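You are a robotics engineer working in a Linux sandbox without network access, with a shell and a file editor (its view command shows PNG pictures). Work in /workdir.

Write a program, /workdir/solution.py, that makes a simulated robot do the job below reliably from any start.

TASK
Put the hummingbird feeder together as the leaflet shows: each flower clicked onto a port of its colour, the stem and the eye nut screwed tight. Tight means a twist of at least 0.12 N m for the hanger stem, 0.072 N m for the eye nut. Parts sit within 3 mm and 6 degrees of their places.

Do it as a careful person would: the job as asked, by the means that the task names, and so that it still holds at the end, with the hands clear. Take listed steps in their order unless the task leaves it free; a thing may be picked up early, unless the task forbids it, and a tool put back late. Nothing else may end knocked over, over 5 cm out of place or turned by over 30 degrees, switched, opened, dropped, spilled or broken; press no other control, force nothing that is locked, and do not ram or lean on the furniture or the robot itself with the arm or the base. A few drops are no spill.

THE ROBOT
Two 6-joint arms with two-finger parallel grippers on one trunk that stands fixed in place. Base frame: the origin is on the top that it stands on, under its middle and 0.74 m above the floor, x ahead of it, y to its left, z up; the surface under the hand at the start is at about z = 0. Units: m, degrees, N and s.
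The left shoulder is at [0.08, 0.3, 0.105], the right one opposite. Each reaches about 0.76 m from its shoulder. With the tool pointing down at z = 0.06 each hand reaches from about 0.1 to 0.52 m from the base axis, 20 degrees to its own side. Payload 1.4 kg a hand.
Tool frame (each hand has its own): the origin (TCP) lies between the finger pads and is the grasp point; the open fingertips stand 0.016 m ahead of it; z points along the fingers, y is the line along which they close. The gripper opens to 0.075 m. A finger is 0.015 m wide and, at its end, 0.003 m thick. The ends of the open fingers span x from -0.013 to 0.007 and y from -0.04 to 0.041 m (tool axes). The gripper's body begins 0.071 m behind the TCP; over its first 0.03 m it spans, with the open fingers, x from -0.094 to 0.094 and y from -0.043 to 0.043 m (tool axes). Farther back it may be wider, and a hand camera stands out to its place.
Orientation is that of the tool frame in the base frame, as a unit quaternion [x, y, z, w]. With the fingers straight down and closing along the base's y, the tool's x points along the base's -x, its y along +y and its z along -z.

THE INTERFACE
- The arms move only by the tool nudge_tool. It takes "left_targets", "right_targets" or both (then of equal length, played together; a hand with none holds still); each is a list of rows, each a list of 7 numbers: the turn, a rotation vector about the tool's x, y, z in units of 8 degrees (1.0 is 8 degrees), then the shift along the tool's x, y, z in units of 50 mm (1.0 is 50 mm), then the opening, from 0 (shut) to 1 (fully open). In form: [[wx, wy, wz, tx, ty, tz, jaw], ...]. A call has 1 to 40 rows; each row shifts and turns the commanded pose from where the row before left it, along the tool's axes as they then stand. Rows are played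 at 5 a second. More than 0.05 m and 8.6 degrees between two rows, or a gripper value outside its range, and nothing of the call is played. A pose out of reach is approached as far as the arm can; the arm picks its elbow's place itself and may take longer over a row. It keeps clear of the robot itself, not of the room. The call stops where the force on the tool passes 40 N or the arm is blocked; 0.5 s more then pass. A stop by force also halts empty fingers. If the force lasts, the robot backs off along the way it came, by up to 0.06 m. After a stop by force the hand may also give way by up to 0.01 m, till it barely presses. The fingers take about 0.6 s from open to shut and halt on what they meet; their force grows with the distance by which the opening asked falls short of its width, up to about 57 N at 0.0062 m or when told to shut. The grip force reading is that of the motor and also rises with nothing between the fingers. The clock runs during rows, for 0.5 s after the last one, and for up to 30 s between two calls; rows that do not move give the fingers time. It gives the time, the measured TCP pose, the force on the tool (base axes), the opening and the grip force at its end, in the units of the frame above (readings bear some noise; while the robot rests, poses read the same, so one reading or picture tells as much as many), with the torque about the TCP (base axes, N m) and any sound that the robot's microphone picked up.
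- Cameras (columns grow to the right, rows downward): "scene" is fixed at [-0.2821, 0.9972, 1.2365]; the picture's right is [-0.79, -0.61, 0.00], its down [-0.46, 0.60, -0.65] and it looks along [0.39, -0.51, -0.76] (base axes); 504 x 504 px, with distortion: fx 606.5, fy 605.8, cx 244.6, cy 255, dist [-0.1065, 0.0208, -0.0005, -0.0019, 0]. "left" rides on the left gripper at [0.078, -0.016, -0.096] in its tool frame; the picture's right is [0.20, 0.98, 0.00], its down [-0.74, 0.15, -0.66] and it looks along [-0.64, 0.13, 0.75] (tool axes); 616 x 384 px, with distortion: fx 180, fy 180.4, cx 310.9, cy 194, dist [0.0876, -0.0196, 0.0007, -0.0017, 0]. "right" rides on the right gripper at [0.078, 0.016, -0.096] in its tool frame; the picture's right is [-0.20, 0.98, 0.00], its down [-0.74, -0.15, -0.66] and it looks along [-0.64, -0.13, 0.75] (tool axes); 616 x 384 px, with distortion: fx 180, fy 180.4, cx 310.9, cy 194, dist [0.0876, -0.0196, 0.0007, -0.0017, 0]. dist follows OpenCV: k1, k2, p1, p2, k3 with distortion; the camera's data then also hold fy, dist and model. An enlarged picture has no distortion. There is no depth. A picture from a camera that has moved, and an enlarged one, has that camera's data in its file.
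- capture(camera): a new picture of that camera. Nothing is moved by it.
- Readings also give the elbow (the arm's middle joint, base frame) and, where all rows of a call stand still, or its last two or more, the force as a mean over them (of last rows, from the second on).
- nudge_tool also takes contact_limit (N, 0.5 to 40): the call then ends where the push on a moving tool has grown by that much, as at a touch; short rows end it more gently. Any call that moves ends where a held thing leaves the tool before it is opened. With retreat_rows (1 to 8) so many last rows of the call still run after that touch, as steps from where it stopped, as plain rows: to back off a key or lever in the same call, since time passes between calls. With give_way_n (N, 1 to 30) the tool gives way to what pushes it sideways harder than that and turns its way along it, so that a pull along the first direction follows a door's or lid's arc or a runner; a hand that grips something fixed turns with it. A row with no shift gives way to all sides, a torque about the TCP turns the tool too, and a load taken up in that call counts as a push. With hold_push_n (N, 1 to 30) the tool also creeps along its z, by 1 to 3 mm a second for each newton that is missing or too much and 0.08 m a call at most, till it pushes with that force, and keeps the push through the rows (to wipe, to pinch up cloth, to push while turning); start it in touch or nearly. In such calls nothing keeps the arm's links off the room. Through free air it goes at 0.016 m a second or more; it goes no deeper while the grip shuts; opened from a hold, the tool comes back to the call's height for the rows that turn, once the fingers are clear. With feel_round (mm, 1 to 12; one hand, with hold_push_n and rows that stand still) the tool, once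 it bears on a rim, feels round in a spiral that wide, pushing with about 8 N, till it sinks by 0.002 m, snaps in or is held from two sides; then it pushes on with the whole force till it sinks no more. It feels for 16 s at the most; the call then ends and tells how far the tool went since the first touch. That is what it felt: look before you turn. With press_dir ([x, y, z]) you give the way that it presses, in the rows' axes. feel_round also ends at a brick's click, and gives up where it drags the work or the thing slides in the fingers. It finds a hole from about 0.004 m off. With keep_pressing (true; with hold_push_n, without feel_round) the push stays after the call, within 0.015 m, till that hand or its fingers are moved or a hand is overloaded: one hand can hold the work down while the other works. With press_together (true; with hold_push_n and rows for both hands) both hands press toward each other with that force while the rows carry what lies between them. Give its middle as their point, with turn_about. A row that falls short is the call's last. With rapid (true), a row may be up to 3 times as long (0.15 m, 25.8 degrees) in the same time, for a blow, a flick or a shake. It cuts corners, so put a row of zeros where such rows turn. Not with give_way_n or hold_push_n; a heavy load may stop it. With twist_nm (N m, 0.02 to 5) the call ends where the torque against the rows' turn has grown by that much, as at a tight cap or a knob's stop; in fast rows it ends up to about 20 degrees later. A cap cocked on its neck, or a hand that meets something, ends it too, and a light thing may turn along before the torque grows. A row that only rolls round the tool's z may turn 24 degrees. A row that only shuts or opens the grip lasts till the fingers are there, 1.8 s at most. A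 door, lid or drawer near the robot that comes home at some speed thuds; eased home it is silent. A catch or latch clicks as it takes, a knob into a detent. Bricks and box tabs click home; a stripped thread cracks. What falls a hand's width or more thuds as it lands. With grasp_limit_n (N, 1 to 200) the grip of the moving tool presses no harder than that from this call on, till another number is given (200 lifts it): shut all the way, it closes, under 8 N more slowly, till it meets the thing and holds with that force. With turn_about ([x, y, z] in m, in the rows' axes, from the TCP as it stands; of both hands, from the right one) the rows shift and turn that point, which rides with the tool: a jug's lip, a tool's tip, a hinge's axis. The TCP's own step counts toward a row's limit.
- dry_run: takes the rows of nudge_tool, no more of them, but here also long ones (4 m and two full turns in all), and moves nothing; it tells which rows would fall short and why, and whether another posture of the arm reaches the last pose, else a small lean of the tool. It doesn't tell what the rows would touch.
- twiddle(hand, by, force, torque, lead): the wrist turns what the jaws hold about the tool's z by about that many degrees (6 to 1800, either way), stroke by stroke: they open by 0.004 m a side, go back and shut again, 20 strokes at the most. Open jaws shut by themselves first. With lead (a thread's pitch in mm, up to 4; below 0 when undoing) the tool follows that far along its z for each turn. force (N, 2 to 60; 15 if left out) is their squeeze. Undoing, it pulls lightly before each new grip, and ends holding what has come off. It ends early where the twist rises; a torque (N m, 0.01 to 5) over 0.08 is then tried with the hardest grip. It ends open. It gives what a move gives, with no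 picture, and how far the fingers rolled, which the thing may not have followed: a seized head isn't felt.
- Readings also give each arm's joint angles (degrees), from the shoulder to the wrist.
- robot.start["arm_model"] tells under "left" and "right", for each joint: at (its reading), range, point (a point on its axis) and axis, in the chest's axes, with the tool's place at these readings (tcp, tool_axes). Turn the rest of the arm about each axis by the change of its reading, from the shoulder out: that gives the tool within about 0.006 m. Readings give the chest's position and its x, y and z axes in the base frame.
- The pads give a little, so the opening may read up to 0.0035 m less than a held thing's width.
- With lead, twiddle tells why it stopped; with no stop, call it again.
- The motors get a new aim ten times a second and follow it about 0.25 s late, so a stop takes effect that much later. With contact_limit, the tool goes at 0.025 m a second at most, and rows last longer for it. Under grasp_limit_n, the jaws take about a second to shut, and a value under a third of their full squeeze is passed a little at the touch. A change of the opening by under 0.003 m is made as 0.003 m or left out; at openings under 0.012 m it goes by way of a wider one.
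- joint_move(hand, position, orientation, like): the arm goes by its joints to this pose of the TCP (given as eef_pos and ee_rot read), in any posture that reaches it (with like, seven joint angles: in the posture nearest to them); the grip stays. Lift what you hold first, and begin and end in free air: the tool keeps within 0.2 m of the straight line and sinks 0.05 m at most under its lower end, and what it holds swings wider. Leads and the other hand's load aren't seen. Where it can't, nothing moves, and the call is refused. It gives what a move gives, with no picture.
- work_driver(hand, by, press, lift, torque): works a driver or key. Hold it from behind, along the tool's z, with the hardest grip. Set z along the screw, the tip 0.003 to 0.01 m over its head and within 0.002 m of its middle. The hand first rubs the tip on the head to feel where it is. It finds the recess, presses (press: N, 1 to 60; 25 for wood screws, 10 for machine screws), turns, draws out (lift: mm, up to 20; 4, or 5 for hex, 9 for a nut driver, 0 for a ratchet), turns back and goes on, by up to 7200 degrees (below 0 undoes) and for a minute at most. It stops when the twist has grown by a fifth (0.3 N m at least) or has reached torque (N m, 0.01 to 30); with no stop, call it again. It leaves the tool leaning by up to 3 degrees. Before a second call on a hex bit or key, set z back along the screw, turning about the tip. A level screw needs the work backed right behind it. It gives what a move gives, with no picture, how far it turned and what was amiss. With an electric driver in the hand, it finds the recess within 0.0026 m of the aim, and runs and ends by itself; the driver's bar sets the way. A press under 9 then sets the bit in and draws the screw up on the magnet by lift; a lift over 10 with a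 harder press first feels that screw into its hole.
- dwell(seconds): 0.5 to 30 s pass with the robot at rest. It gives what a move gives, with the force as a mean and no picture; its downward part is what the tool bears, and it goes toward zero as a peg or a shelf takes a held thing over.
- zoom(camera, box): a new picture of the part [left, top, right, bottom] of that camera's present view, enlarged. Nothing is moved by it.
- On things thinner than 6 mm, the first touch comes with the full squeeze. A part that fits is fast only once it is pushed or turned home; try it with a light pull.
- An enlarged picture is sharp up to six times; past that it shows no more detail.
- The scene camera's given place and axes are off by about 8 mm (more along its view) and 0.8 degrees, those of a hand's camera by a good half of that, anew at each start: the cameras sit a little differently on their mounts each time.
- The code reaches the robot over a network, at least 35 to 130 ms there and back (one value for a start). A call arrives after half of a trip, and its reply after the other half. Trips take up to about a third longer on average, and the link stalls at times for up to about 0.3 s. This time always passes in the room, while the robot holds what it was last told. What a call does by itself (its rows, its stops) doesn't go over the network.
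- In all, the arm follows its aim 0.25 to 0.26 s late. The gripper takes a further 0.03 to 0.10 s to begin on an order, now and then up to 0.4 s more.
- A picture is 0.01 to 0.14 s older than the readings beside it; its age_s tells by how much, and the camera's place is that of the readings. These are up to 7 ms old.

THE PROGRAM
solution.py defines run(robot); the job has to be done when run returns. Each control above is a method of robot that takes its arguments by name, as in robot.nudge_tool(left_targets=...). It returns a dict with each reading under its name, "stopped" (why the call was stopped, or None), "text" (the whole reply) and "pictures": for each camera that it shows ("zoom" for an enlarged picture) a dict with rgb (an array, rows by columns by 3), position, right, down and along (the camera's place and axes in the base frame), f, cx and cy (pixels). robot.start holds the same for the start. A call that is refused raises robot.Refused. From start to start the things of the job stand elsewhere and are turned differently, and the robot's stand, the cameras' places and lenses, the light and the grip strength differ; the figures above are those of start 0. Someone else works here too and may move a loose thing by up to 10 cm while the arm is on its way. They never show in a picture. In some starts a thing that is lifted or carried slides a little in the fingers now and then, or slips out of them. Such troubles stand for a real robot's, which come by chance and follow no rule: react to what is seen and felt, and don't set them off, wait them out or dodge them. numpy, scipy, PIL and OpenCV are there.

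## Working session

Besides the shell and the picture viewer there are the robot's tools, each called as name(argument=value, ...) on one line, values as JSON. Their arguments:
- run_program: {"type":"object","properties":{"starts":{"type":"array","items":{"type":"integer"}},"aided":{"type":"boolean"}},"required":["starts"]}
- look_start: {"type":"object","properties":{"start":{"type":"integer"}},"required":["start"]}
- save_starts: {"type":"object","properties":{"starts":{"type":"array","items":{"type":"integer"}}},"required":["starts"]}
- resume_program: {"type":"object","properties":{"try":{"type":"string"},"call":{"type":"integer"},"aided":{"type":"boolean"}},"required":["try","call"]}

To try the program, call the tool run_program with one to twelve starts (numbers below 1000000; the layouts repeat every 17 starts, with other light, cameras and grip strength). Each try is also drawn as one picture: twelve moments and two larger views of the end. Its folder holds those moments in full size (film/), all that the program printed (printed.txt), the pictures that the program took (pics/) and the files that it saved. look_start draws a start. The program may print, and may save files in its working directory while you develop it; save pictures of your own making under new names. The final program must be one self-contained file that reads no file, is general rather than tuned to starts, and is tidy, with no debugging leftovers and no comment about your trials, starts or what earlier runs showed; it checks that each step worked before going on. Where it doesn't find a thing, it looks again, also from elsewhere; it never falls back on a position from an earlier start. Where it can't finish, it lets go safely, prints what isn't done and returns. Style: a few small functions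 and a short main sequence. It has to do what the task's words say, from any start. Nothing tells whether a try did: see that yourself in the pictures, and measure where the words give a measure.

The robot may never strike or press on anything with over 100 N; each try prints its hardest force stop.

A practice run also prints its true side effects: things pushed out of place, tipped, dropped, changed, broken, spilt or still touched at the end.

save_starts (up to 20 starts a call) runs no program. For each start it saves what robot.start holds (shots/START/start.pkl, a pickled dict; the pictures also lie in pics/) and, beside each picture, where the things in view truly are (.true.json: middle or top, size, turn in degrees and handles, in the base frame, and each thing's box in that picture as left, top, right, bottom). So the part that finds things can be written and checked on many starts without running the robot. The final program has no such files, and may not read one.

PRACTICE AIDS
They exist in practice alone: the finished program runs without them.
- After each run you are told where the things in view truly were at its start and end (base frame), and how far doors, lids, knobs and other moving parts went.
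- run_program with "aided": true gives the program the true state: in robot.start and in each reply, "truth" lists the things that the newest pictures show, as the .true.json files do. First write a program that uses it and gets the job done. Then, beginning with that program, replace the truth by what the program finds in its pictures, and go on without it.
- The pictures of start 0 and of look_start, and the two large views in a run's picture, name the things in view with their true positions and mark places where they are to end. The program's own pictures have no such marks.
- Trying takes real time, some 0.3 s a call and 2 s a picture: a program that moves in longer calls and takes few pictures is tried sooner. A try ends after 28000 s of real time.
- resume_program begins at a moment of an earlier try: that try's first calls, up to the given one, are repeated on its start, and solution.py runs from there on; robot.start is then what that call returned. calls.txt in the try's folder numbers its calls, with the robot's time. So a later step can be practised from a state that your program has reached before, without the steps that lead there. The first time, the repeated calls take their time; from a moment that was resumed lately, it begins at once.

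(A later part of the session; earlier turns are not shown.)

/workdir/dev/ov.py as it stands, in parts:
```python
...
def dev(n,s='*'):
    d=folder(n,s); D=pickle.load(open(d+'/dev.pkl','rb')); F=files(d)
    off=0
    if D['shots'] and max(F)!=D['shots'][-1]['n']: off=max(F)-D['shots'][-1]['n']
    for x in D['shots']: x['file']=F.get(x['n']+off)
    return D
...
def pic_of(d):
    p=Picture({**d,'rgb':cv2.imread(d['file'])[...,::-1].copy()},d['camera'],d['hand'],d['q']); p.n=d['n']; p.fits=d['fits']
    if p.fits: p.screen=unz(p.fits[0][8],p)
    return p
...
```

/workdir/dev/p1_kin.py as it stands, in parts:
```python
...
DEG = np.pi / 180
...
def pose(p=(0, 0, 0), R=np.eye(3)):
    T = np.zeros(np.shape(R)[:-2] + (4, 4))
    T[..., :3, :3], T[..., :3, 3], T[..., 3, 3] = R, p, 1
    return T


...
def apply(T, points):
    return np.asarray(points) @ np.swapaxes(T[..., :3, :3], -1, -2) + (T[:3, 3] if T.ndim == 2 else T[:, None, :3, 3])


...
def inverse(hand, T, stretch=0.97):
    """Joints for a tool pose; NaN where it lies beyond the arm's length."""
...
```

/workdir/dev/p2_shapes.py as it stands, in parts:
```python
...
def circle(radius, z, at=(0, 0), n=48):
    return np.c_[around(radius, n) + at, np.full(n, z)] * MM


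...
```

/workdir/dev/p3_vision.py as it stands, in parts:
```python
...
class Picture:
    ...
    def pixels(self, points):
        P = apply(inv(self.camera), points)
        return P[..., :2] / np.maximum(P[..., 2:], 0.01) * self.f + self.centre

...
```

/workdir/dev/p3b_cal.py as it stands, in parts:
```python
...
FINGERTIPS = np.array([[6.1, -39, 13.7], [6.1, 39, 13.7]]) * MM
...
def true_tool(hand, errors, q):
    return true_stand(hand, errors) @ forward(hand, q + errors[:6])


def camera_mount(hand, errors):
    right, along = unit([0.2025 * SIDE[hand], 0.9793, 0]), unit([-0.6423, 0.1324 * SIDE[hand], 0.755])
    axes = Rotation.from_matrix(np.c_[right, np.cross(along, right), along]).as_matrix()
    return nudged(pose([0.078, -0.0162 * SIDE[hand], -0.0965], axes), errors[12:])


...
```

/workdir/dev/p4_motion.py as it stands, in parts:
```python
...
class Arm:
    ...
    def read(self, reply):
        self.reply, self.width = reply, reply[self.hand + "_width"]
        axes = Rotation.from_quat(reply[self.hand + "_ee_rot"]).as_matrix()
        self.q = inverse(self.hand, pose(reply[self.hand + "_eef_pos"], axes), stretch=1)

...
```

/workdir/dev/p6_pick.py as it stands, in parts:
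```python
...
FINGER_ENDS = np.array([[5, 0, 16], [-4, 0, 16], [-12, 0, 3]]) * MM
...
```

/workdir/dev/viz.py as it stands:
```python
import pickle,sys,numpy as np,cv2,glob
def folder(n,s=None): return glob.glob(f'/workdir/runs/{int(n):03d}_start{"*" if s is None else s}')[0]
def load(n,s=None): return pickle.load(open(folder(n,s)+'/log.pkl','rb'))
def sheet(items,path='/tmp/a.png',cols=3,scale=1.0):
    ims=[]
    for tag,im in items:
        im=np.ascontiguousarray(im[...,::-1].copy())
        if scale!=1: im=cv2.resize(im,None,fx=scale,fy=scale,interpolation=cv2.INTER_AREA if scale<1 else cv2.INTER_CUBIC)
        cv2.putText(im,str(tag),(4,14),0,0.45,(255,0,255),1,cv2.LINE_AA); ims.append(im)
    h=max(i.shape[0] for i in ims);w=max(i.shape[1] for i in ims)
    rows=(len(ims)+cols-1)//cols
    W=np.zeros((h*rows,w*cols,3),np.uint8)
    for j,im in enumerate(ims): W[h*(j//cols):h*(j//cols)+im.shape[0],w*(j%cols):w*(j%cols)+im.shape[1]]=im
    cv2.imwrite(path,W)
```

```bash
cd /workdir/dev; cat sm.py lg.sh ov.py raw.py; python3 sm.py 23 | cut -c1-260 | head -150
```

```text
import sys,glob,re
for d in sorted(glob.glob(f'/workdir/runs/{int(sys.argv[1]):03d}_start*')):
    s=d.split('start')[1]
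    if sys.argv[2:] and s not in sys.argv[2:]: continue
    out=[]; taps=0; lean=''
    for l in open(d+'/log.txt'):
        m=re.match(r'\[(\d+) (\d+)s\] (.*)',l)
        if not m: continue
        n,t,x=m.groups()
        if x.startswith('tap'): taps+=1
        if x.startswith('picked'): lean=re.search(r' (l|r)\w+ \[',x)[1]+x.split()[-1]
        if x.startswith('CK'): out.append(f"{x.split()[1]}({lean}{'t%d'%taps if taps>1 else ''})"); taps=0; lean=''
        if x.startswith('FAILED'): out.append(f"<{n} {lean} t{taps} {x[12:][:40]}>"); taps=0
        if x.startswith('FOUND'): out.append(f"[{n} F]")
        if '~' in x and 'snap' not in x: out.append(f"~{n}:"+re.sub(r'  ~ nudge_tool (None )?','',x)[:34])
    print(s,t+'s',' '.join(out),'\n')
#!/bin/bash
# lg.sh run start from to [filter]
awk -v a=$3 -v b=$4 '{n=substr($1,2)+0} n>=a && n<=b' /workdir/runs/$(printf %03d $1)_start$2/log.txt | grep -v -E "${5:-zzzz}" | sed 's/  */ /g; s/\[ /[/g; s/\. /.0 /g; s/\.\]/.0]/g' | cut -c1-${W:-130}
from dv import *
from raw import files
import zlib
# usage: ov.py run start [call numbers | a-b] : overlays of fits
def dev(n,s='*'):
    d=folder(n,s); D=pickle.load(open(d+'/dev.pkl','rb')); F=files(d)
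    off=0
    if D['shots'] and max(F)!=D['shots'][-1]['n']: off=max(F)-D['shots'][-1]['n']
    for x in D['shots']: x['file']=F.get(x['n']+off)
    return D
def unz(b,p): return np.unpackbits(np.frombuffer(zlib.decompress(b),np.uint8)).reshape(p.dark.shape)
def pic_of(d):
    p=Picture({**d,'rgb':cv2.imread(d['file'])[...,::-1].copy()},d['camera'],d['hand'],d['q']); p.n=d['n']; p.fits=d['fits']
    if p.fits: p.screen=unz(p.fits[0][8],p)
    return p
if __name__=='__main__':
    D=dev(sys.argv[1],sys.argv[2]); sel=set(); sc=.8; cols=3
    for a in sys.argv[3:]:
        if a[0]=='s': sc=float(a[1:])
        elif a[0]=='c': cols=int(a[1:])
        else: sel|=set(range(int(a.split('-')[0]),int(a.split('-')[-1])+1))
    out=[]
    for d in D['shots']:
        if (d['n'] in sel or (not sel and d['fits'])) and len(out)<18:
            p=pic_of(d); out.append(('%d %s '%(d['n'],d['hand'][0])+' '.join('%s %.2f'%(f[0][:6],f[3]) for f in d['fits']),draw(p,[(f[1],f[2],np.packbits(unz(f[8],p))) for f in d['fits']],sc)))
    sheet(out,cols=cols)
from viz import *
import os
def files(d):
    calls=[int(l.split()[0]) for l in open(d+'/calls.txt') if 'zoom' in l]
    fs=sorted(glob.glob(d+'/pics/*_zoom.png'),key=lambda f:int(os.path.basename(f).split('_')[0]))
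    return dict(zip(calls[-len(fs):],fs))
if __name__=='__main__':
    d=folder(sys.argv[1],sys.argv[2]); sel=[]; sc=.8; cols=3
    for a in sys.argv[3:]:
        if a[0]=='s': sc=float(a[1:])
        elif a[0]=='c': cols=int(a[1:])
        else: sel+=range(int(a.split('-')[0]),int(a.split('-')[-1])+1)
    F=files(d); sheet([(n,cv2.imread(F[n])[...,::-1]) for n in sel if n in F][:16],cols=cols,scale=sc)
17 1501s 0() ~79:stopped in row 3 (left hand): the  <79 l1 t0 perch ring slipped out of the fingers> [81 F] 1(l1) 2(l1) 3(l0) ~363:right hand out of reach, approache <365 r1 t14 of the right arm's reach> ~563:right hand out of reach, approache <563 r1 t10 of t

18 1502s 0() 1(r1) 2(r0) 3(r7) 4(r0t12) 5(r0) <713 r31 t16 yellow flower does not go on> 6(r1) ~756:stopped in row 14 (right hand): th ~758:right hand out of reach, approache 7(r23) 8(r16t10) <1185 r24 t16 white flower does not go on> 9(r0t2) 

19 1502s 0() 1(l0) 2(r7) 3(l7) 4(r0) 5(r1t2) 6(r0t5) 7(l1t2) ~338:right hand out of reach, approache ~340:right hand out of reach, approache ~341:right hand out of reach, approache ~342:right hand out of reach, approache ~343:right hand out of reach, approache

20 1501s 0() 1(r1) 2(r0) 3(r1) 4(r0t7) 5(r1t7) <368 r33 t1 flower does not click on> 6(r1t8) <749 r1 t16 of the right arm's reach> <965 r0 t16 white flower does not go on> 7(r1t5) <1107 r32 t1 flower does not click on> 

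21 1501s 0() 1(r1) 2(r0) 3(r7) 4(r16) 5(r0) 6(r16) ~175:stopped in row 23 (right hand): th 7(r0) 8(r0) <465 r32 t16 white flower does not go on> 9(r0) 10(l1) 11(l8) 12() 13(r33) 14(r24) ~694:stopped in row 7 (left hand): the  <694 l32 t0 eye nut slipped out of

22 404s 0() 1(l1) 2(l0) 3(l1) <128 r0 t1 flower does not click on> <160 r0 t1 flower does not click on> <192 r0 t1 flower does not click on> <228 r0 t1 flower does not click on> <258 r0 t1 flower does not click on> <297 r0 t1 flower does not click on> 

23 188s 0() 1(l1) 2(r0) 3(r7) ~141:stopped in row 4 (right hand): the 

24 1500s 0() 1(l1t2) 2(r0t12) 3(r1) <563 r0 t16 yellow flower does not go on> 4(r0t8) ~911:right hand out of reach, approache <911 r0 t12 of the right arm's reach> ~1048:right hand out of reach, approache <1048 r0 t7 of the right arm's reach> ~1217:right hand 

25 401s 0() 1(l0) 2(l0) 3(l1) 4(r1t7) ~295:stopped in row 4 (right hand): the 

28 1501s 0() 1(l2) 2(r0) 3(r1) 4(r1) <315 r1 t11 of the right arm's reach> 5(r1) <670 r15 t16 yellow flower does not go on> 6(r16) 7(r1) 8(r1) 9(r1) 10(l1t2) 11(l15) 12() 13(r24) 14(r24) <1021 l8 t0 basin is not where it was> 

30 1141s 0() 1(r1) 2(r1) 3(r0) ~105:right hand out of reach, approache ~110:right hand out of reach, approache 4(r0) 5(r1) 6(r8) <228 r8 t1 flower does not click on> 7(r1) 8(r1) 9(r16) 10(r0t2) 11(l7t3) 12() <529 r32 t0 basin is not where it was> [536 F] 13(r2

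31 267s 0() 1(l0) 2(l0) 3(l0) 4(r1) ~125:stopped in row 7 (right hand): the ~127:right hand out of reach, approache 5(r0) ~152:stopped in row 10 (right hand): th ~154:right hand out of reach, approache ~156:right hand out of reach, approache ~157:right hand ou
```

```bash
cd /workdir; ls; ls runs | tail -40; ls runs/023_start17; ls shots | head -40; nproc; free -g
```

```text
dev
pics
runs
shots
solution.py
start0
006_start12
007_start2
007_start5
007_start9
008_start0
008_start1
008_start3
008_start4
008_start6
008_start7
009_start12
010_start12
011_start12
012_start1
012_start4
012_start9
013_start12
014_start12
015_start12
016_start12
017_start12
018_start12
019_start12
020_start12
021_start10
021_start12
021_start9
022_start10
023_start17
023_start18
023_start19
023_start20
023_start21
023_start22
023_start23
023_start24
023_start25
023_start28
023_start30
023_start31
calls.txt
ck_0.pkl
ck_1.pkl
ck_2.pkl
ck_3.pkl
dev.pkl
film
film.png
log.txt
pics
printed.txt
solution.py
0
1
10
11
12
13
14
15
16
2
3
4
5
6
7
8
9
2
               total        used        free      shared  buff/cache   available
Mem:               3           0           3           0           0           3
Swap:              0           0           0
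```

```bash
cd /workdir/dev; W=170 ./lg.sh 23 22 100 165; echo; W=170 ./lg.sh 23 17 140 215 creep
```

```text
[101 137s] look basin True [253.4 77.9 2.0 ] tilt [-0.4 0.6]
[101 137s] put down
[101 137s] CK 3 centre_feeder real 299 cpu 24
[102 142s] travel left [45.0 -10.0 8.0 -10.0 0.0 0.0] lean 11
[103 145s] travel right [38.0 30.0 -9.0 -21.0 -0.0 -25.0] lean 0
[104 145s] look yellow flower True [325.1 -61.5 -0.6] tilt [-0.0 0.0]
[106 146s] look yellow flower True [324.2 -61.8 0.2] tilt [-0.0 0.0]
[112 154s] held 1.00 width 26.2 [2.0 -1.0 18.6] tilt [-0.2 -0.1]
[112 154s] picked yellow flower right [327.4 -61.9] lean 0
[113 158s] travel right [63.0 32.0 -20.0 -12.0 -1.0 -77.0] lean 1
[114 158s] held 1.00 width 26.2 [2.1 -1.1 18.6] tilt [0.0 1.2]
[114 158s] look basin True [247.4 76.5 0.8] tilt [-1.2 0.4]
[114 158s] bring right [63.0 33.0 -20.0 -12.0 -1.0 -77.0] lean 1 w 26.2
[116 159s] held 1.00 width 26.2 [2.1 -1.1 18.6] tilt [-0.5 -1.6]
[116 159s] look basin True [250.1 76.0 1.9] tilt [-1.0 0.3]
[118 162s] creep [-0.9 -2.0 15.1] tilt [0.1 -0.4] F [1.5, 0.8, 2.1]
[119 162s] held 1.00 width 26.2 [2.1 -1.0 18.6] tilt [-0.6 0.1]
[119 162s] look basin True [247.9 77.1 1.3] tilt [-1.1 0.3]
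[120 164s] creep [-0.6 0.2 10.9] tilt [0.1 -0.2] F [0.7, 0.9, 2.8]
[121 165s] creep [0.2 0.3 9.4] tilt [-0.0 -0.2] F [0.7, 0.5, 1.3]
[121 165s] aligned [0.0 0.0] [0.2 0.3 9.4] tilt [-0.0 -0.2] F [0.7, 0.5, 1.3]
[122 166s] tap [0.0 -0.1 3.6] tilt [-0.0 0.1] F [0.1, -0.5, 1.9]
[123 168s] press 9 [-0.5 -1.1 0.8] tilt [0.2 0.5] F [2.7, 2.0, 13.4]
[124 170s] press 16 [-1.0 -1.4 -0.1] tilt [0.3 0.5] F [1.7, -0.7, 17.5]
[125 171s] press 23 [-2.8 -1.1 -2.1] tilt [0.8 0.6] F [0.3, -0.8, 22.9]
[126 172s] press 29 [-3.9 -1.4 -6.1] tilt [1.4 0.7] F [0.9, 0.8, 27.5]
[128 176s] FAILED: the flower does not click on
[129 181s] travel right [42.0 31.0 -9.0 -23.0 -1.0 4.0] lean 0
[130 183s] slid [-54.6 -184.6 -54.7] tilt [0.3 -1.3] F [-1.0, -0.3, 1.8]
[133 185s] look yellow flower True [326.6 -62.4 0.7] tilt [-0.0 -0.0]
[133 185s] put down
[134 188s] travel right [38.0 28.0 -7.0 -22.0 -0.0 -28.0] lean 0
[135 188s] look yellow flower True [326.5 -59.2 -0.3] tilt [-0.0 0.0]
[137 190s] look yellow flower True [324.2 -58.3 -1.2] tilt [-0.0 0.0]
[144 198s] held 1.00 width 26.3 [-1.2 -1.0 17.8] tilt [-0.1 -0.1]
[144 198s] picked yellow flower right [326.5 -58.6] lean 0
[145 201s] travel right [52.0 32.0 -20.0 -13.0 -1.0 -61.0] lean 1
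[146 201s] held 1.00 width 26.3 [-1.1 -1.0 17.9] tilt [-1.0 0.1]
[146 201s] look basin True [250.6 76.0 0.2] tilt [-1.2 0.1]
[146 201s] bring right [52.0 33.0 -21.0 -12.0 -1.0 -61.0] lean 1 w 26.3
[148 202s] held 1.00 width 26.3 [-1.0 -1.0 17.9] tilt [-0.7 -1.9]
[148 202s] look basin True [251.4 75.8 0.4] tilt [-1.1 -0.0 ]
[150 205s] creep [-0.8 -2.6 17.3] tilt [-0.1 -0.3] F [-0.2, -0.7, 2.1]
[151 205s] held 1.00 width 26.3 [-1.0 -1.1 17.9] tilt [-0.9 -0.3]
[151 205s] look basin True [248.6 76.7 -0.9] tilt [-1.1 0.2]
[152 207s] creep [-0.8 -0.0 11.0 ] tilt [0.0 0.1] F [0.8, 0.0, 2.1]
[153 208s] creep [0.1 0.3 10.7] tilt [-0.1 0.1] F [0.4, 0.2, 2.6]
[153 208s] aligned [0.0 0.0] [0.1 0.3 10.7] tilt [-0.1 0.1] F [0.4, 0.2, 2.6]
[154 209s] tap [-0.5 0.3 2.5] tilt [0.1 -0.0 ] F [0.3, 0.3, 7.1]
[155 211s] press 9 [-1.0 -0.1 1.3] tilt [0.2 0.2] F [0.0, -1.0, 12.4]
[156 212s] press 16 [-1.2 0.0 0.4] tilt [0.3 0.2] F [-0.7, -1.8, 18.0]
[157 214s] press 23 [-2.9 0.2 -1.6] tilt [0.8 0.2] F [-0.7, -1.6, 25.6]
[158 215s] press 29 [-3.8 0.4 -5.7] tilt [1.2 0.3] F [0.0, -0.3, 29.3]
[160 220s] FAILED: the flower does not click on
[161 223s] travel right [43.0 31.0 -9.0 -23.0 -1.0 7.0] lean 1
[162 225s] slid [-52.8 -89.9 -53.4] tilt [0.1 -0.7] F [-0.1, 0.1, 1.5]
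[165 228s] look yellow flower True [325.5 -60.8 0.0 ] tilt [-0.0 -0.0]
[165 228s] put down

[142 196s] look basin True [251.9 17.8 1.7] tilt [0.1 0.4]
[142 196s] put down
[142 196s] CK 3 centre_feeder real 452 cpu 57
[143 200s] travel left [45.0 -10.0 8.0 -10.0 0.0 0.0] lean 14
[144 203s] travel right [15.0 13.0 18.0 -31.0 1.0 7.0] lean 1
[145 203s] look yellow flower True [324.6 -228.1 0.3] tilt [-0.0 -0.0]
[147 204s] look yellow flower True [325.3 -228.9 -0.1] tilt [-0.0 -0.0]
[154 212s] held 1.00 width 26.4 [6.3 -1.6 18.8] tilt [0.9 0.2]
[154 212s] picked yellow flower right [320.3 -230.0 ] lean 1
[155 216s] travel right [65.0 28.0 -11.0 -18.0 2.0 -3.0] lean 2
[156 216s] held 1.00 width 26.4 [6.5 -1.7 18.8] tilt [0.1 -0.6]
[156 216s] look basin True [248.0 13.7 1.9] tilt [-0.0 -0.9]
[156 216s] bring right [65.0 28.0 -11.0 -19.0 3.0 -3.0] lean 2 w 26.4
[158 217s] held 1.00 width 26.4 [6.5 -1.6 18.8] tilt [0.2 -1.8]
[158 217s] look basin True [249.6 13.0 2.8] tilt [-0.0 -0.9]
[161 220s] held 1.00 width 26.4 [6.4 -1.6 18.8] tilt [0.6 -1.6]
[161 220s] look basin True [249.5 13.0 2.1] tilt [-0.0 -0.6]
[163 223s] aligned [0.0 0.0] [-0.5 -0.4 14.3] tilt [-0.8 0.9] F [0.9, 1.4, 8.2]
[164 224s] tap [-0.3 -0.5 13.5] tilt [-0.8 1.1] F [1.1, 1.2, 13.7]
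[165 226s] press 9 [-0.3 -0.6 12.1] tilt [-0.6 1.1] F [1.5, 1.6, 22.5]
[166 228s] click False [0.1 -1.0 13.4] tilt [-0.6 1.5] F [1.5, 0.3, 13.3]
[169 230s] held 1.00 width 26.4 [6.3 -1.6 18.8] tilt [1.5 -0.8]
[169 230s] look basin True [248.8 12.1 2.9] tilt [0.0 -0.6]
[172 234s] held 1.00 width 26.4 [6.2 -1.6 18.8] tilt [-6.8 1.1]
[172 234s] look basin True [249.5 13.7 3.1] tilt [-0.2 -0.7]
[176 238s] held 1.00 width 26.4 [6.2 -1.6 18.8] tilt [1.1 -0.6]
[176 238s] look basin True [249.2 12.3 2.8] tilt [0.0 -0.7]
[179 241s] held 1.00 width 26.4 [6.2 -1.7 18.8] tilt [0.9 -1.4]
[179 241s] look basin True [248.9 13.0 2.2] tilt [0.0 -0.6]
[181 244s] aligned [-0.6 0.5] [-0.3 1.5 13.6] tilt [-1.0 0.6] F [1.0, 1.0, 7.0]
[182 246s] tap [-0.2 1.1 13.2] tilt [-1.0 1.0] F [2.0, 2.7, 15.0]
[183 247s] press 9 [-0.2 1.4 12.1] tilt [-1.0 1.2] F [-0.4, -0.7, 20.6]
[184 249s] click False [-0.2 1.3 13.2] tilt [-1.1 1.3] F [0.7, 0.6, 13.8]
[187 251s] held 1.00 width 26.4 [6.2 -1.6 18.8] tilt [1.5 -1.0 ]
[187 251s] look basin True [249.2 12.7 3.0 ] tilt [-0.1 -0.7]
[190 255s] held 1.00 width 26.4 [6.2 -1.6 18.8] tilt [-5.4 0.5]
[190 255s] look basin True [249.5 13.9 3.0 ] tilt [-0.3 -0.7]
[194 258s] held 1.00 width 26.4 [6.2 -1.6 18.8] tilt [0.8 -1.5]
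[194 258s] look basin True [249.3 12.7 3.0 ] tilt [-0.1 -0.7]
[197 262s] held 1.00 width 26.4 [6.2 -1.6 18.8] tilt [0.5 -1.3]
[197 262s] look basin True [249.5 12.8 2.1] tilt [-0.2 -0.5]
[199 265s] aligned [0.1 -1.1] [-0.3 -1.2 13.8] tilt [-0.6 0.4] F [2.0, 2.7, 10.6]
[200 266s] tap [0.0 -1.8 13.2] tilt [0.1 1.4] F [1.6, 2.7, 15.3]
[201 268s] press 9 [0.1 -1.4 12.2] tilt [0.3 1.3] F [-0.9, -1.6, 20.9]
[202 269s] click False [0.2 -1.6 13.0 ] tilt [0.2 1.5] F [1.0, 1.1, 14.2]
[205 272s] held 1.00 width 26.4 [6.2 -1.6 18.8] tilt [1.2 -0.3]
[205 272s] look basin True [248.7 12.5 3.0 ] tilt [0.0 -0.5]
[208 274s] held 1.00 width 26.4 [6.2 -1.6 18.8] tilt [0.8 -1.6]
[208 274s] look basin True [247.4 14.6 3.2] tilt [-0.1 -0.7]
[212 278s] held 1.00 width 26.4 [6.2 -1.6 18.8] tilt [1.3 -0.8]
[212 278s] look basin True [248.5 12.7 3.3] tilt [-0.0 -0.6]
[215 281s] held 1.00 width 26.4 [6.2 -1.7 18.8] tilt [0.4 -1.3]
[215 281s] look basin True [249.6 13.2 2.5] tilt [-0.2 -0.5]
```

```bash
cd /workdir/dev; cat dv.py viz.py; cat ../runs/023_start22/printed.txt | tail -30; ls ../runs/023_start22/film; ls ../runs/023_start22/pics | head
```

```text
import pickle,sys,glob,json,re,time
for _f in sorted(glob.glob('/workdir/dev/p[1-8]*.py')): exec(open(_f).read())
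from viz import *
from scipy.optimize import least_squares
np.set_printoptions(precision=2,suppress=True,linewidth=200)
def campose(p): return pose(p['position'],Rotation.from_matrix(np.array([p['right'],p['down'],p['along']]).T).as_matrix())
def draw(pic,items,scale=1,crop=None):
    im=cv2.resize(pic.rgb.astype(np.uint8),None,fx=scale,fy=scale,interpolation=cv2.INTER_CUBIC); U=[]
    for shape,T,*scr in items:
        screen=np.unpackbits(scr[0]).reshape(pic.dark.shape) if scr else pic.screen
        for c,pieces in shape[::-1]:
            P,N,screen=outline(pic,pieces,T,screen)
            if not c: continue
            u=(pic.pixels(P)+.5)*scale-.5; U.append(u)
            for v in u: cv2.circle(im,(int(v[0]*16),int(v[1]*16)),8,(0,0,255) if c!='black' else (0,255,255),-1,cv2.LINE_AA,4)
    if crop:
        c=np.vstack(U).mean(0).astype(int); im=cv2.getRectSubPix(im,crop,(float(c[0]),float(c[1])))
    return im
def truth(s):
    allt=[]
    for c in ['scene','left','right']:
        for t in json.load(open(f'/workdir/shots/{s%17}/pics/000_{c}.true.json'))['things']:
            if not any(t['name']==u['name'] and t['centre']==u['centre'] for u in allt): allt.append(t)
    return allt
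def geomfit(views,make,p0,free,spread=(.003,.003,.003,.004,.004,.05),iters=5,doubt=.004):
    """views: list of (picture,T guess). Fits shape parameters jointly with poses."""
    p=dict(p0); Ts=[fit(pic,make(p),T,(.01,.01,.01)+tuple(spread[3:]),doubt)[0] for pic,T in views]
    for it in range(iters):
        obs=[]; sh=make(p)
        for (pic,G),T in zip(views,Ts):
            o=[]
            for gi,(c,pieces) in enumerate(sh):
                P,N,_=outline(pic,pieces,T,pic.screen)
                if not len(P): continue
                off,ok=edge_offsets(pic,c,pic.pixels(P),N,5 if it<2 else 3); ok&=~np.isnan(off)
                # express samples as combination of two corners
                pts,(a,b),_=silhouette(pic,pieces,T); d=pts[b]-pts[a]; t=np.clip(((P[:,None]-pts[a])*d).sum(-1)/((d*d).sum(-1)+1e-18),0,1)
                k=np.argmin(np.linalg.norm(pts[a]+t[...,None]*d-P[:,None],axis=-1),1); t=t[np.arange(len(k)),k]
                o.append((gi,a[k][ok],b[k][ok],t[ok,None],N[ok],(pic.pixels(P)+N*off[:,None])[ok]))
            obs.append(o)
        def res(x):
            q=dict(p); q.update({k:p[k]+x[6*len(Ts)+i] for i,k in enumerate(free)}); V=[np.vstack(g[1]) for g in make(q)]; R=[]
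            for n,((pic,G),T,o) in enumerate(zip(views,Ts,obs)):
                T=nudged(T,x[6*n:6*n+6]*[1e-3,1e-3,1e-3,1e-2,1e-2,1e-2])
                for gi,a,b,t,N,Q in o: R.append(((pic.pixels(apply(T,V[gi][a]*(1-t)+V[gi][b]*t))-Q)*N).sum(1))
                R.append(pose_error(T,G)/spread*.5)
            R.append(x[6*len(Ts):]/5); return np.concatenate(R)
        r=least_squares(res,np.zeros(6*len(Ts)+len(free)),loss='cauchy',f_scale=1 if it<2 else .5,max_nfev=8,diff_step=None)
        Ts=[nudged(T,r.x[6*n:6*n+6]*[1e-3,1e-3,1e-3,1e-2,1e-2,1e-2]) for n,T in enumerate(Ts)]
        p.update({k:p[k]+r.x[6*len(Ts)+i] for i,k in enumerate(free)})
    print('n',len(r.fun),'med',np.median(abs(r.fun)).round(3),{k:round(float(p[k]),2) for k in free},'dz',np.array([(T-G)[2,3] for T,(_,G) in zip(Ts,views)])*1e3)
    return p,Ts
import pickle,sys,numpy as np,cv2,glob
def folder(n,s=None): return glob.glob(f'/workdir/runs/{int(n):03d}_start{"*" if s is None else s}')[0]
def load(n,s=None): return pickle.load(open(folder(n,s)+'/log.pkl','rb'))
def sheet(items,path='/tmp/a.png',cols=3,scale=1.0):
    ims=[]
    for tag,im in items:
        im=np.ascontiguousarray(im[...,::-1].copy())
        if scale!=1: im=cv2.resize(im,None,fx=scale,fy=scale,interpolation=cv2.INTER_AREA if scale<1 else cv2.INTER_CUBIC)
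        cv2.putText(im,str(tag),(4,14),0,0.45,(255,0,255),1,cv2.LINE_AA); ims.append(im)
    h=max(i.shape[0] for i in ims);w=max(i.shape[1] for i in ims)
    rows=(len(ims)+cols-1)//cols
    W=np.zeros((h*rows,w*cols,3),np.uint8)
    for j,im in enumerate(ims): W[h*(j//cols):h*(j//cols)+im.shape[0],w*(j%cols):w*(j%cols)+im.shape[1]]=im
    cv2.imwrite(path,W)
^^^
  File "solution.py", line 1445, in g
    r = f(*a, **k)
  File "solution.py", line 1218, in click
    raise Failed("the flower does not click on")
<run_path>.Failed: the flower does not click on

last CK 3 fails 6 real 843 cpu 32 rss 166
00_0s.png
01_22s.png
02_59s.png
03_86s.png
04_108s.png
05_134s.png
06_158s.png
07_198s.png
08_235s.png
09_293s.png
10_345s.png
11_404s.png
000_left.json
000_left.png
000_right.json
000_right.png
000_scene.json
000_scene.png
004_zoom.json
004_zoom.png
005_zoom.json
005_zoom.png
```

```bash
cd /workdir/dev; python3 raw.py 23 22 106 112 114 119 144 151 s1.0 c2; cp /tmp/a.png /tmp/b.png; python3 raw.py 23 17 147 154 156 161 169 172 s1.0 c2
```

```text
(no output)
```

View /tmp/b.png

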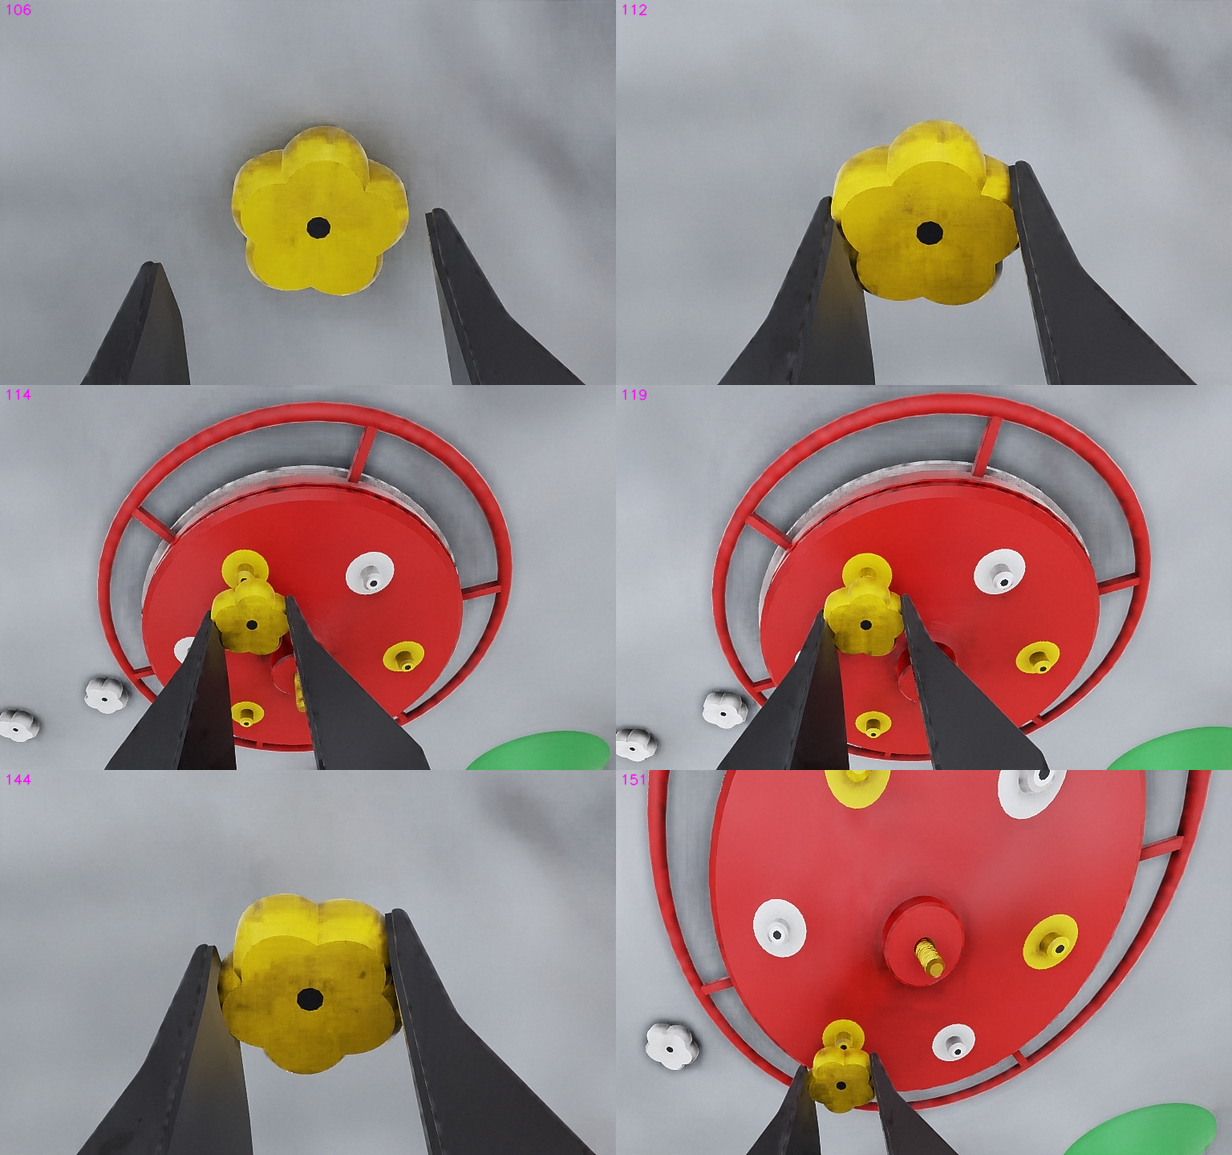

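View /tmp/a.png

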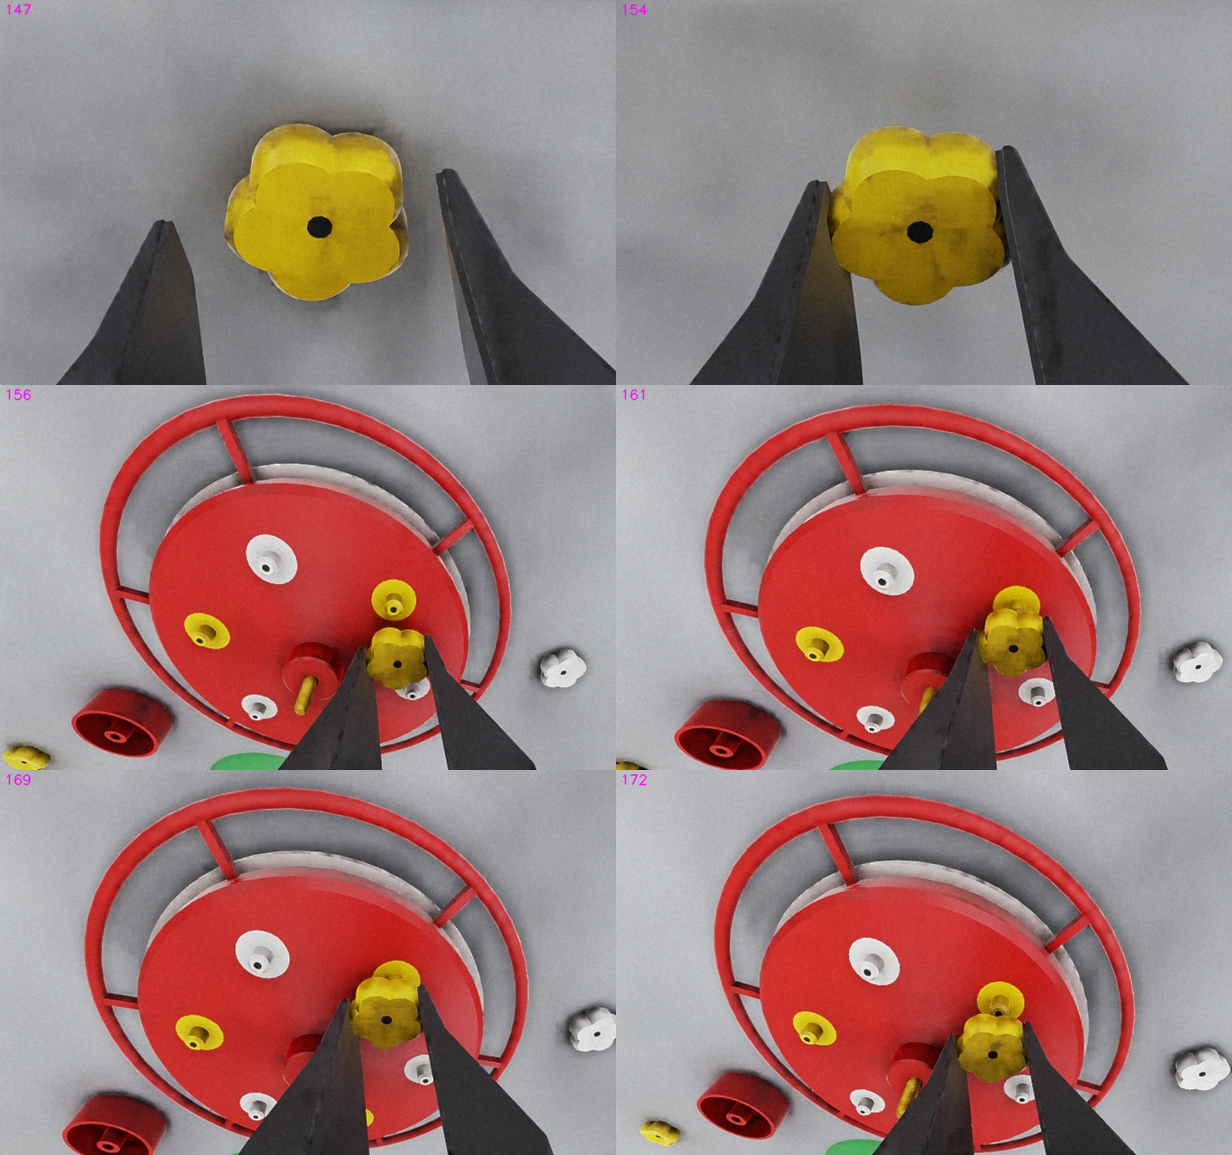

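```bash
cd /workdir/dev; cat > t30.py <<'E'
from ov import *
for s in (17,18,19,20,21,22,23,24,25,28,30,31):
    D=dev(23,s); L=D['log']; E=D['errors']
    txt=open(folder(23,s)+'/log.txt').read().split('\n')
    picks=[(int(l[1:].split()[0]),l) for l in txt if 'picked' in l and 'flower' in l]
    out=[]
    for n,l in picks[:9]:
        hand='right' if 'right' in l else 'left'
        # last photo before n-2 
        sh=[x for x in D['shots'] if x['n']<n][-1]
        row=[]
        for e in L:
            if sh['n']<e['n']<n-1:
                r=e['r']; q=inverse(hand,pose(r[hand+'_eef_pos'],Rotation.from_quat(r[hand+'_ee_rot']).as_matrix()),1); T=true_tool(hand,E[hand],q)
                row.append('%.1f(%.0f)'%(apply(T,FINGER_ENDS)[:,2].min()*1e3,r[hand+'_contact_force'][2]))
        fz=[f[2][2,3]*1e3 for f in sh['fits']]
        held=[t for t in txt if t.startswith('[%d '%n) and 'held' in t][0]
        print(s,n,hand[0],l.split()[-1],'fit z %.1f'%fz[0],' '.join(row),held.split('width')[1].split('tilt')[0])
E
python3 t30.py
```

```text
17 154 r 1 fit z -0.1 7.9(15) 10.8(0) 9.2(2) 10.8(-1) 10.8(0)  26.4 [ 6.3 -1.6 18.8] 
17 381 r 1 fit z 1.9 9.3(11) 11.6(-2) 11.4(1) 11.3(-0) 11.6(-1)  26.4 [-0.4 -1.1 18.3] 
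17 579 r 1 fit z 0.1 7.6(16) 9.2(0) 9.3(0) 9.6(-0) 9.7(0)  26.4 [-1.  -1.2 18.1] 
17 805 r 1 fit z 0.2 7.9(15) 10.5(0) 9.6(-1) 11.0(-0) 10.4(-0)  26.4 [ 4.5 -1.3 18.5] 
17 1040 r 1 fit z 0.3 7.9(15) 10.7(-1) 9.8(0) 10.0(0)  26.4 [ 0.6 -1.2 18.1] 
17 1238 r 0 fit z 0.4 7.9(17) 9.3(1) 9.9(-0) 9.4(0) 9.4(0)  26.4 [ 2.7 -1.1 17.6] 
18 153 r 0 fit z 1.3 2.7(8) 5.7(-0) 5.2(-0) 5.8(0)  26.4 [ 0.6  0.8 19.1] 
18 307 r 0 fit z 2.0 2.9(10) 3.3(2) 4.0(1) 4.1(-2) 4.9(0)  26.4 [ 3.3  0.9 18. ] 
18 345 r 31 fit z 2.1 5.2(9) 7.5(0) 6.0(0) 7.1(-1) 7.4(0)  26.0 [ 5.1  1.6 18.5] 
18 345 r 31 fit z 2.1 5.2(9) 7.5(0) 6.0(0) 7.1(-1) 7.4(0)  26.0 [ 5.1  1.6 18.5] 
18 345 r 31 fit z 2.1 5.2(9) 7.5(0) 6.0(0) 7.1(-1) 7.4(0)  26.0 [ 5.1  1.6 18.5] 
18 733 r 1 fit z 1.2 2.5(10) 6.2(-2) 3.6(0) 4.2(-1) 4.3(-0)  26.4 [-2.2  1.  17.8] 
18 733 r 1 fit z 1.2 2.5(10) 6.2(-2) 3.6(0) 4.2(-1) 4.3(-0)  26.4 [-2.2  1.  17.8] 
18 733 r 1 fit z 1.2 2.5(10) 6.2(-2) 3.6(0) 4.2(-1) 4.3(-0)  26.4 [-2.2  1.  17.8] 
18 766 r 23 fit z 7.6 6.6(2) 11.1(-2) 8.1(0) 9.8(-1) 9.9(0)  26.4 [-1.5  1.  20.7] 
19 126 r 0 fit z 2.1 2.2(9) 3.8(-3) 4.1(-2) 4.5(1) 4.4(1)  26.0 [ 3.4  0.8 18.2] 
19 152 r 1 fit z 1.5 1.8(12) 4.5(-2) 2.4(-0) 3.6(-1) 3.9(0)  26.4 [-1.3  0.9 18. ] 
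19 188 r 0 fit z 2.1 1.0(8) 3.6(-2) 3.4(1)  26.4 [ 1.4  0.8 18.4] 
19 294 l 1 fit z 3.1 3.2(6) 9.0(-2) 4.5(1) 4.4(0) 4.4(-0)  26.4 [-2.5  0.4 17.3] 
19 357 r 9 fit z 6.1 3.4(7) 6.4(-1) 4.6(1) 5.3(-1) 5.3(0)  26.4 [-1.   1.1 18.4] 
19 384 r 24 fit z 4.3 2.0(8) 2.6(2) 3.0(-0) 5.2(0) 4.9(-0)  26.0 [ 3.6  1.  19.8] 
20 140 r 0 fit z 0.8 4.7(8) 8.4(-1) 5.1(1) 6.3(-2) 6.5(-0)  26.3 [ 2.5 -0.7 17.8] 
20 253 r 1 fit z -0.4 4.2(9) 7.7(-1) 5.0(2) 5.8(0) 6.2(0)  26.3 [ 1.8 -0.6 18.1] 
20 352 r 33 fit z 3.9 7.6(9) 10.1(-1) 9.5(-1) 8.0(5) 8.3(2)  26.0 [ 7.  -4.1 15.7] 
20 384 r 1 fit z -0.8 3.7(11) 7.6(0) 4.1(5) 6.5(-2) 7.1(-1)  26.3 [ 5.1 -0.8 19.4] 
20 509 r 1 fit z 3.6 4.7(7) 5.1(1) 7.3(-2) 4.9(4) 5.0(6)  26.3 [ 5.7 -0.6 16.3] 
20 765 r 0 fit z 1.7 3.5(10) 4.8(-3) 4.6(-1) 6.7(-2) 6.7(1)  26.3 [ 1.  -0.6 19.2] 
20 979 r 1 fit z 1.8 3.7(9) 5.3(-1) 6.8(-1)  26.3 [-1.4 -0.8 19. ] 
20 1077 r 32 fit z 3.6 6.9(11) 10.2(-0) 9.1(-1) 9.1(-1)  26.0 [ 8.2  0.3 16.6] 
20 1123 r 32 fit z 2.4 6.9(10) 9.6(0) 9.2(-0) 9.3(-0)  26.0 [ 6.3  0.3 18. ] 
21 104 r 16 fit z 2.8 2.4(10) 3.6(-1) 4.5(-1) 4.8(-1)  26.3 [ 3.8  0.7 18.8] 
21 131 r 0 fit z 2.4 1.5(6) 2.2(1) 2.8(0) 3.3(-1) 3.2(-0)  26.3 [ 0.9  0.7 17.7] 
21 158 r 16 fit z 3.9 2.8(8) 3.4(-0) 3.8(0) 6.0(-1) 6.0(-0)  26.1 [ 5.5  0.8 19.2] 
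21 184 r 0 fit z 2.8 1.1(6) 5.3(-2) 3.0(2) 2.8(1)  26.3 [ 1.1  0.9 17.7] 
21 211 r 0 fit z 4.4 1.5(7) 4.0(-0) 2.4(-1) 7.5(-2) 7.6(-0)  25.9 [ 2.7  0.5 22.2] 
21 251 r 32 fit z 4.3 3.7(8) 4.5(-1) 5.1(-0) 5.5(-0)  26.1 [ 6.9  1.2 16.9] 
21 481 r 0 fit z 2.8 0.0(5) 3.7(0) 1.8(-0) 1.6(1) 0.6(2)  26.3 [-1.9  0.7 16.6] 
22 112 r 0 fit z 0.2 -5.1(6) -4.5(0) -2.6(0) -2.5(1)  26.2 [ 2.  -1.  18.6] 
22 144 r 0 fit z -1.2 -5.1(4) -2.5(-1) -3.0(-0) -3.2(-0) -3.2(0)  26.3 [-1.2 -1.  17.8] 
22 176 r 0 fit z -1.5 -5.0(6) -1.3(-2) -4.2(0) -2.9(-2) -1.7(0)  26.3 [-2.2 -1.3 19.2] 
22 212 r 0 fit z 1.3 -3.4(5) -0.4(-1) -1.4(-1) -0.8(-1) -0.7(0)  26.2 [ 0.3 -1.  18.7] 
22 212 r 0 fit z 1.3 -3.4(5) -0.4(-1) -1.4(-1) -0.8(-1) -0.7(0)  26.2 [ 0.3 -1.  18.7] 
22 212 r 0 fit z 1.3 -3.4(5) -0.4(-1) -1.4(-1) -0.8(-1) -0.7(0)  26.2 [ 0.3 -1.  18.7] 
22 242 r 0 fit z 0.6 -3.7(4) -0.7(-1) -0.7(0)  26.2 [ 0.4 -1.1 18.9] 
22 274 r 0 fit z 0.9 -3.5(5) -0.5(-0) -3.1(2) 0.1(-3) 1.6(-0)  26.2 [-1.6 -1.3 21.1] 
23 113 r 40 fit z 1.4 3.3(9) 6.0(-0) 8.6(-3) 3.6(4) 4.0(2)  26.1 [ 6.4  2.1 15.7] 
23 113 r 40 fit z 1.4 3.3(9) 6.0(-0) 8.6(-3) 3.6(4) 4.0(2)  26.1 [ 6.4  2.1 15.7] 
23 113 r 40 fit z 1.4 3.3(9) 6.0(-0) 8.6(-3) 3.6(4) 4.0(2)  26.1 [ 6.4  2.1 15.7] 
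24 321 r 0 fit z 2.2 5.2(10) 6.8(-1) 7.6(-2) 6.0(4) 6.1(3)  26.4 [ 6.3  2.1 16.9] 
24 577 r 0 fit z 1.8 5.4(10) 6.6(1) 6.9(1)  26.4 [ 1.1  2.  17.6] 
24 700 r 0 fit z 1.5 5.1(8) 6.9(0) 7.0(-1) 7.1(1)  26.4 [ 1.7  2.  18. ] 
24 927 r 0 fit z 0.6 4.7(9) 7.0(1) 6.8(-0) 5.9(3) 5.9(3)  26.4 [ 0.9  2.  17.2] 
24 1064 r 0 fit z 0.7 4.9(9) 7.1(-1) 8.2(0) 5.7(2) 5.7(2)  26.4 [ 2.3  2.1 16.8] 
24 1233 r 0 fit z 0.5 4.9(12) 7.4(0) 7.9(-0) 7.1(-1) 7.1(-1)  26.4 [ 4.7  2.1 18.2] 
25 143 r 1 fit z 0.1 2.5(14) 2.7(7) 2.9(2) 3.2(-1) 3.3(0)  26.4 [ 0.5  1.6 16.9] 
25 257 r 40 fit z 1.8 5.2(10) 7.3(1) 7.5(-2) 7.5(-2) 7.7(0)  25.8 [ 3.5  2.1 20.6] 
28 124 r 1 fit z 0.5 1.5(15) 3.9(-2) 3.0(-2) 4.1(-2) 4.1(0)  26.4 [ 2.4  0.8 18.7] 
28 151 r 1 fit z 1.2 1.7(8) 5.9(-1) 4.0(-1) 3.1(-0) 3.1(0)  26.4 [-1.7  0.9 17.4] 
28 331 r 1 fit z 1.0 1.1(10) 3.4(-1) 3.0(0) 3.5(-0) 4.0(-0)  26.4 [-4.2  0.7 18.9] 
28 358 r 15 fit z 3.7 2.8(7) 6.0(-0) 5.0(1) 3.5(-0) 3.2(-1)  26.4 [ 4.   1.1 16.7] 
28 684 r 16 fit z 1.8 2.3(9) 4.7(1) 4.8(1)  26.4 [ 0.8  0.7 19.7] 
28 712 r 1 fit z 5.5 1.9(7) 2.6(-1) 6.7(-2) 1.8(5) 1.7(5)  26.4 [ 0.8  1.  15.9] 
28 739 r 1 fit z 4.8 2.5(7) 4.4(-1) 4.7(0) 5.0(0) 4.6(3)  26.4 [-2.8  1.1 18.1] 
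28 773 r 1 fit z 5.6 1.9(7) 6.0(-2) 4.0(1) 4.6(-2) 4.8(0)  26.0 [ 5.4  0.8 18.8] 
30 113 r 0 fit z -0.3 1.2(11) 7.1(-3) 3.1(1) 2.8(2) 2.1(3)  26.0 [ 2.8  1.2 16.9] 
30 142 r 1 fit z 3.3 1.8(7) 7.5(-2) 2.6(-0) 4.1(-1) 4.0(-0)  26.4 [ 0.5  0.9 18.2] 
30 142 r 1 fit z 3.3 1.8(7) 7.5(-2) 2.6(-0) 4.1(-1) 4.0(-0)  26.4 [ 0.5  0.9 18.2] 
30 169 r 8 fit z 4.1 1.9(7) 4.4(-1) 4.1(-1) 3.0(0) 3.0(0)  26.4 [ 3.   1.  17.4] 
30 205 r 8 fit z 4.6 0.1(6) 1.6(-1) 1.7(-1) 4.6(-3) 5.2(0)  26.0 [ 2.4  0.7 21.6] 
30 205 r 8 fit z 4.6 0.1(6) 1.6(-1) 1.7(-1) 4.6(-3) 5.2(0)  26.0 [ 2.4  0.7 21.6] 
30 244 r 1 fit z 3.3 -0.7(5) 2.4(-0) 1.9(1) 1.7(3) 1.5(2)  26.4 [-1.2  1.1 18.3] 
30 269 r 1 fit z 5.1 0.5(6) 1.6(-0) 1.7(0)  26.4 [ 0.8  1.1 17.2] 
30 310 r 16 fit z 6.0 1.5(6) 2.1(1) 2.7(-0) 4.9(-3) 5.5(0)  26.0 [ 1.8  0.8 21. ] 
31 108 r 1 fit z -0.1 0.2(8) 0.7(-0) 1.9(-2) 1.3(-1) 1.4(-0)  26.4 [-2.4  0.9 17.2] 
31 135 r 0 fit z 0.4 1.1(16) 2.3(-2) 4.1(-1) 3.2(1) 3.1(1)  26.1 [ 2.   0.8 18.1] 
```

```bash
cd /workdir/dev; cat > t31.py <<'E'
from ov import *
out=[]
for s in (17,22,24,31):
    D=dev(23,s); E=D['errors']
    print(s,{h:(np.round(E[h][:6]/DEG,1),np.round(E[h][6:9]*1e3,1),np.round(E[h][9:12]/DEG,2),np.round(E[h][12:15]*1e3,1),np.round(E[h][15:]/DEG,2)) for h in ['right']})
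    sh=[x for x in D['shots'] if x['hand']=='right']
    tips=[x for x in sh[:14] if x['f']>250][:1]
    fl=[x for x in sh if x['fits'] and x['fits'][0][0]=='yellow flower'][1:3]
    for x in tips+fl:
        p=pic_of(x); p.camera=true_tool('right',E['right'],x['q'])@camera_mount('right',E['right']); T=true_tool('right',E['right'],x['q'])
        im=p.rgb.copy(); P=FINGERTIPS.copy(); P[:,1]=np.array([-1,1])*(x['width']/2+.0015)
        for u in p.pixels(apply(T,P)): cv2.circle(im,(int(u[0]),int(u[1])),3,(255,0,0),1)
        out.append(('%d %d f%.0f'%(s,x['n'],x['f']),im))
sheet(out,cols=3,scale=.8)
E
python3 t31.py
```

```text
17 {'right': (array([ 0. ,  0.9, -0.8,  0.9, -0.9, -3.7]), array([ 1.5, -2.2,  4.6]), array([-0.06, -1.26,  0.  ]), array([ 4.8, -4.7,  3. ]), array([-0.03, -0.4 , -4.18]))}
22 {'right': (array([-0.1,  1.2,  0.2, -0.3,  0.8, -4.2]), array([-1. , -3.7, -0.1]), array([-0.11, -0.63, -0.  ]), array([ 6.5,  0.8, -9.5]), array([-0.1 , -1.17, -0.05]))}
24 {'right': (array([-0.8,  1.4, -0.4,  2.3,  3. , -2.5]), array([ 8.3, -6.2,  5. ]), array([-0.5 , -0.89, -0.01]), array([-0.7, -1.8,  6.1]), array([-0.09, -0.62, -0.65]))}
31 {'right': (array([ 0.1,  0.7,  0. , -2. , -0.7,  1.4]), array([-1.6, -0.5,  0.8]), array([ 0.  , -0.98,  0.  ]), array([-5.7, -0.9,  4. ]), array([-0.6 ,  0.21, -0.53]))}
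```

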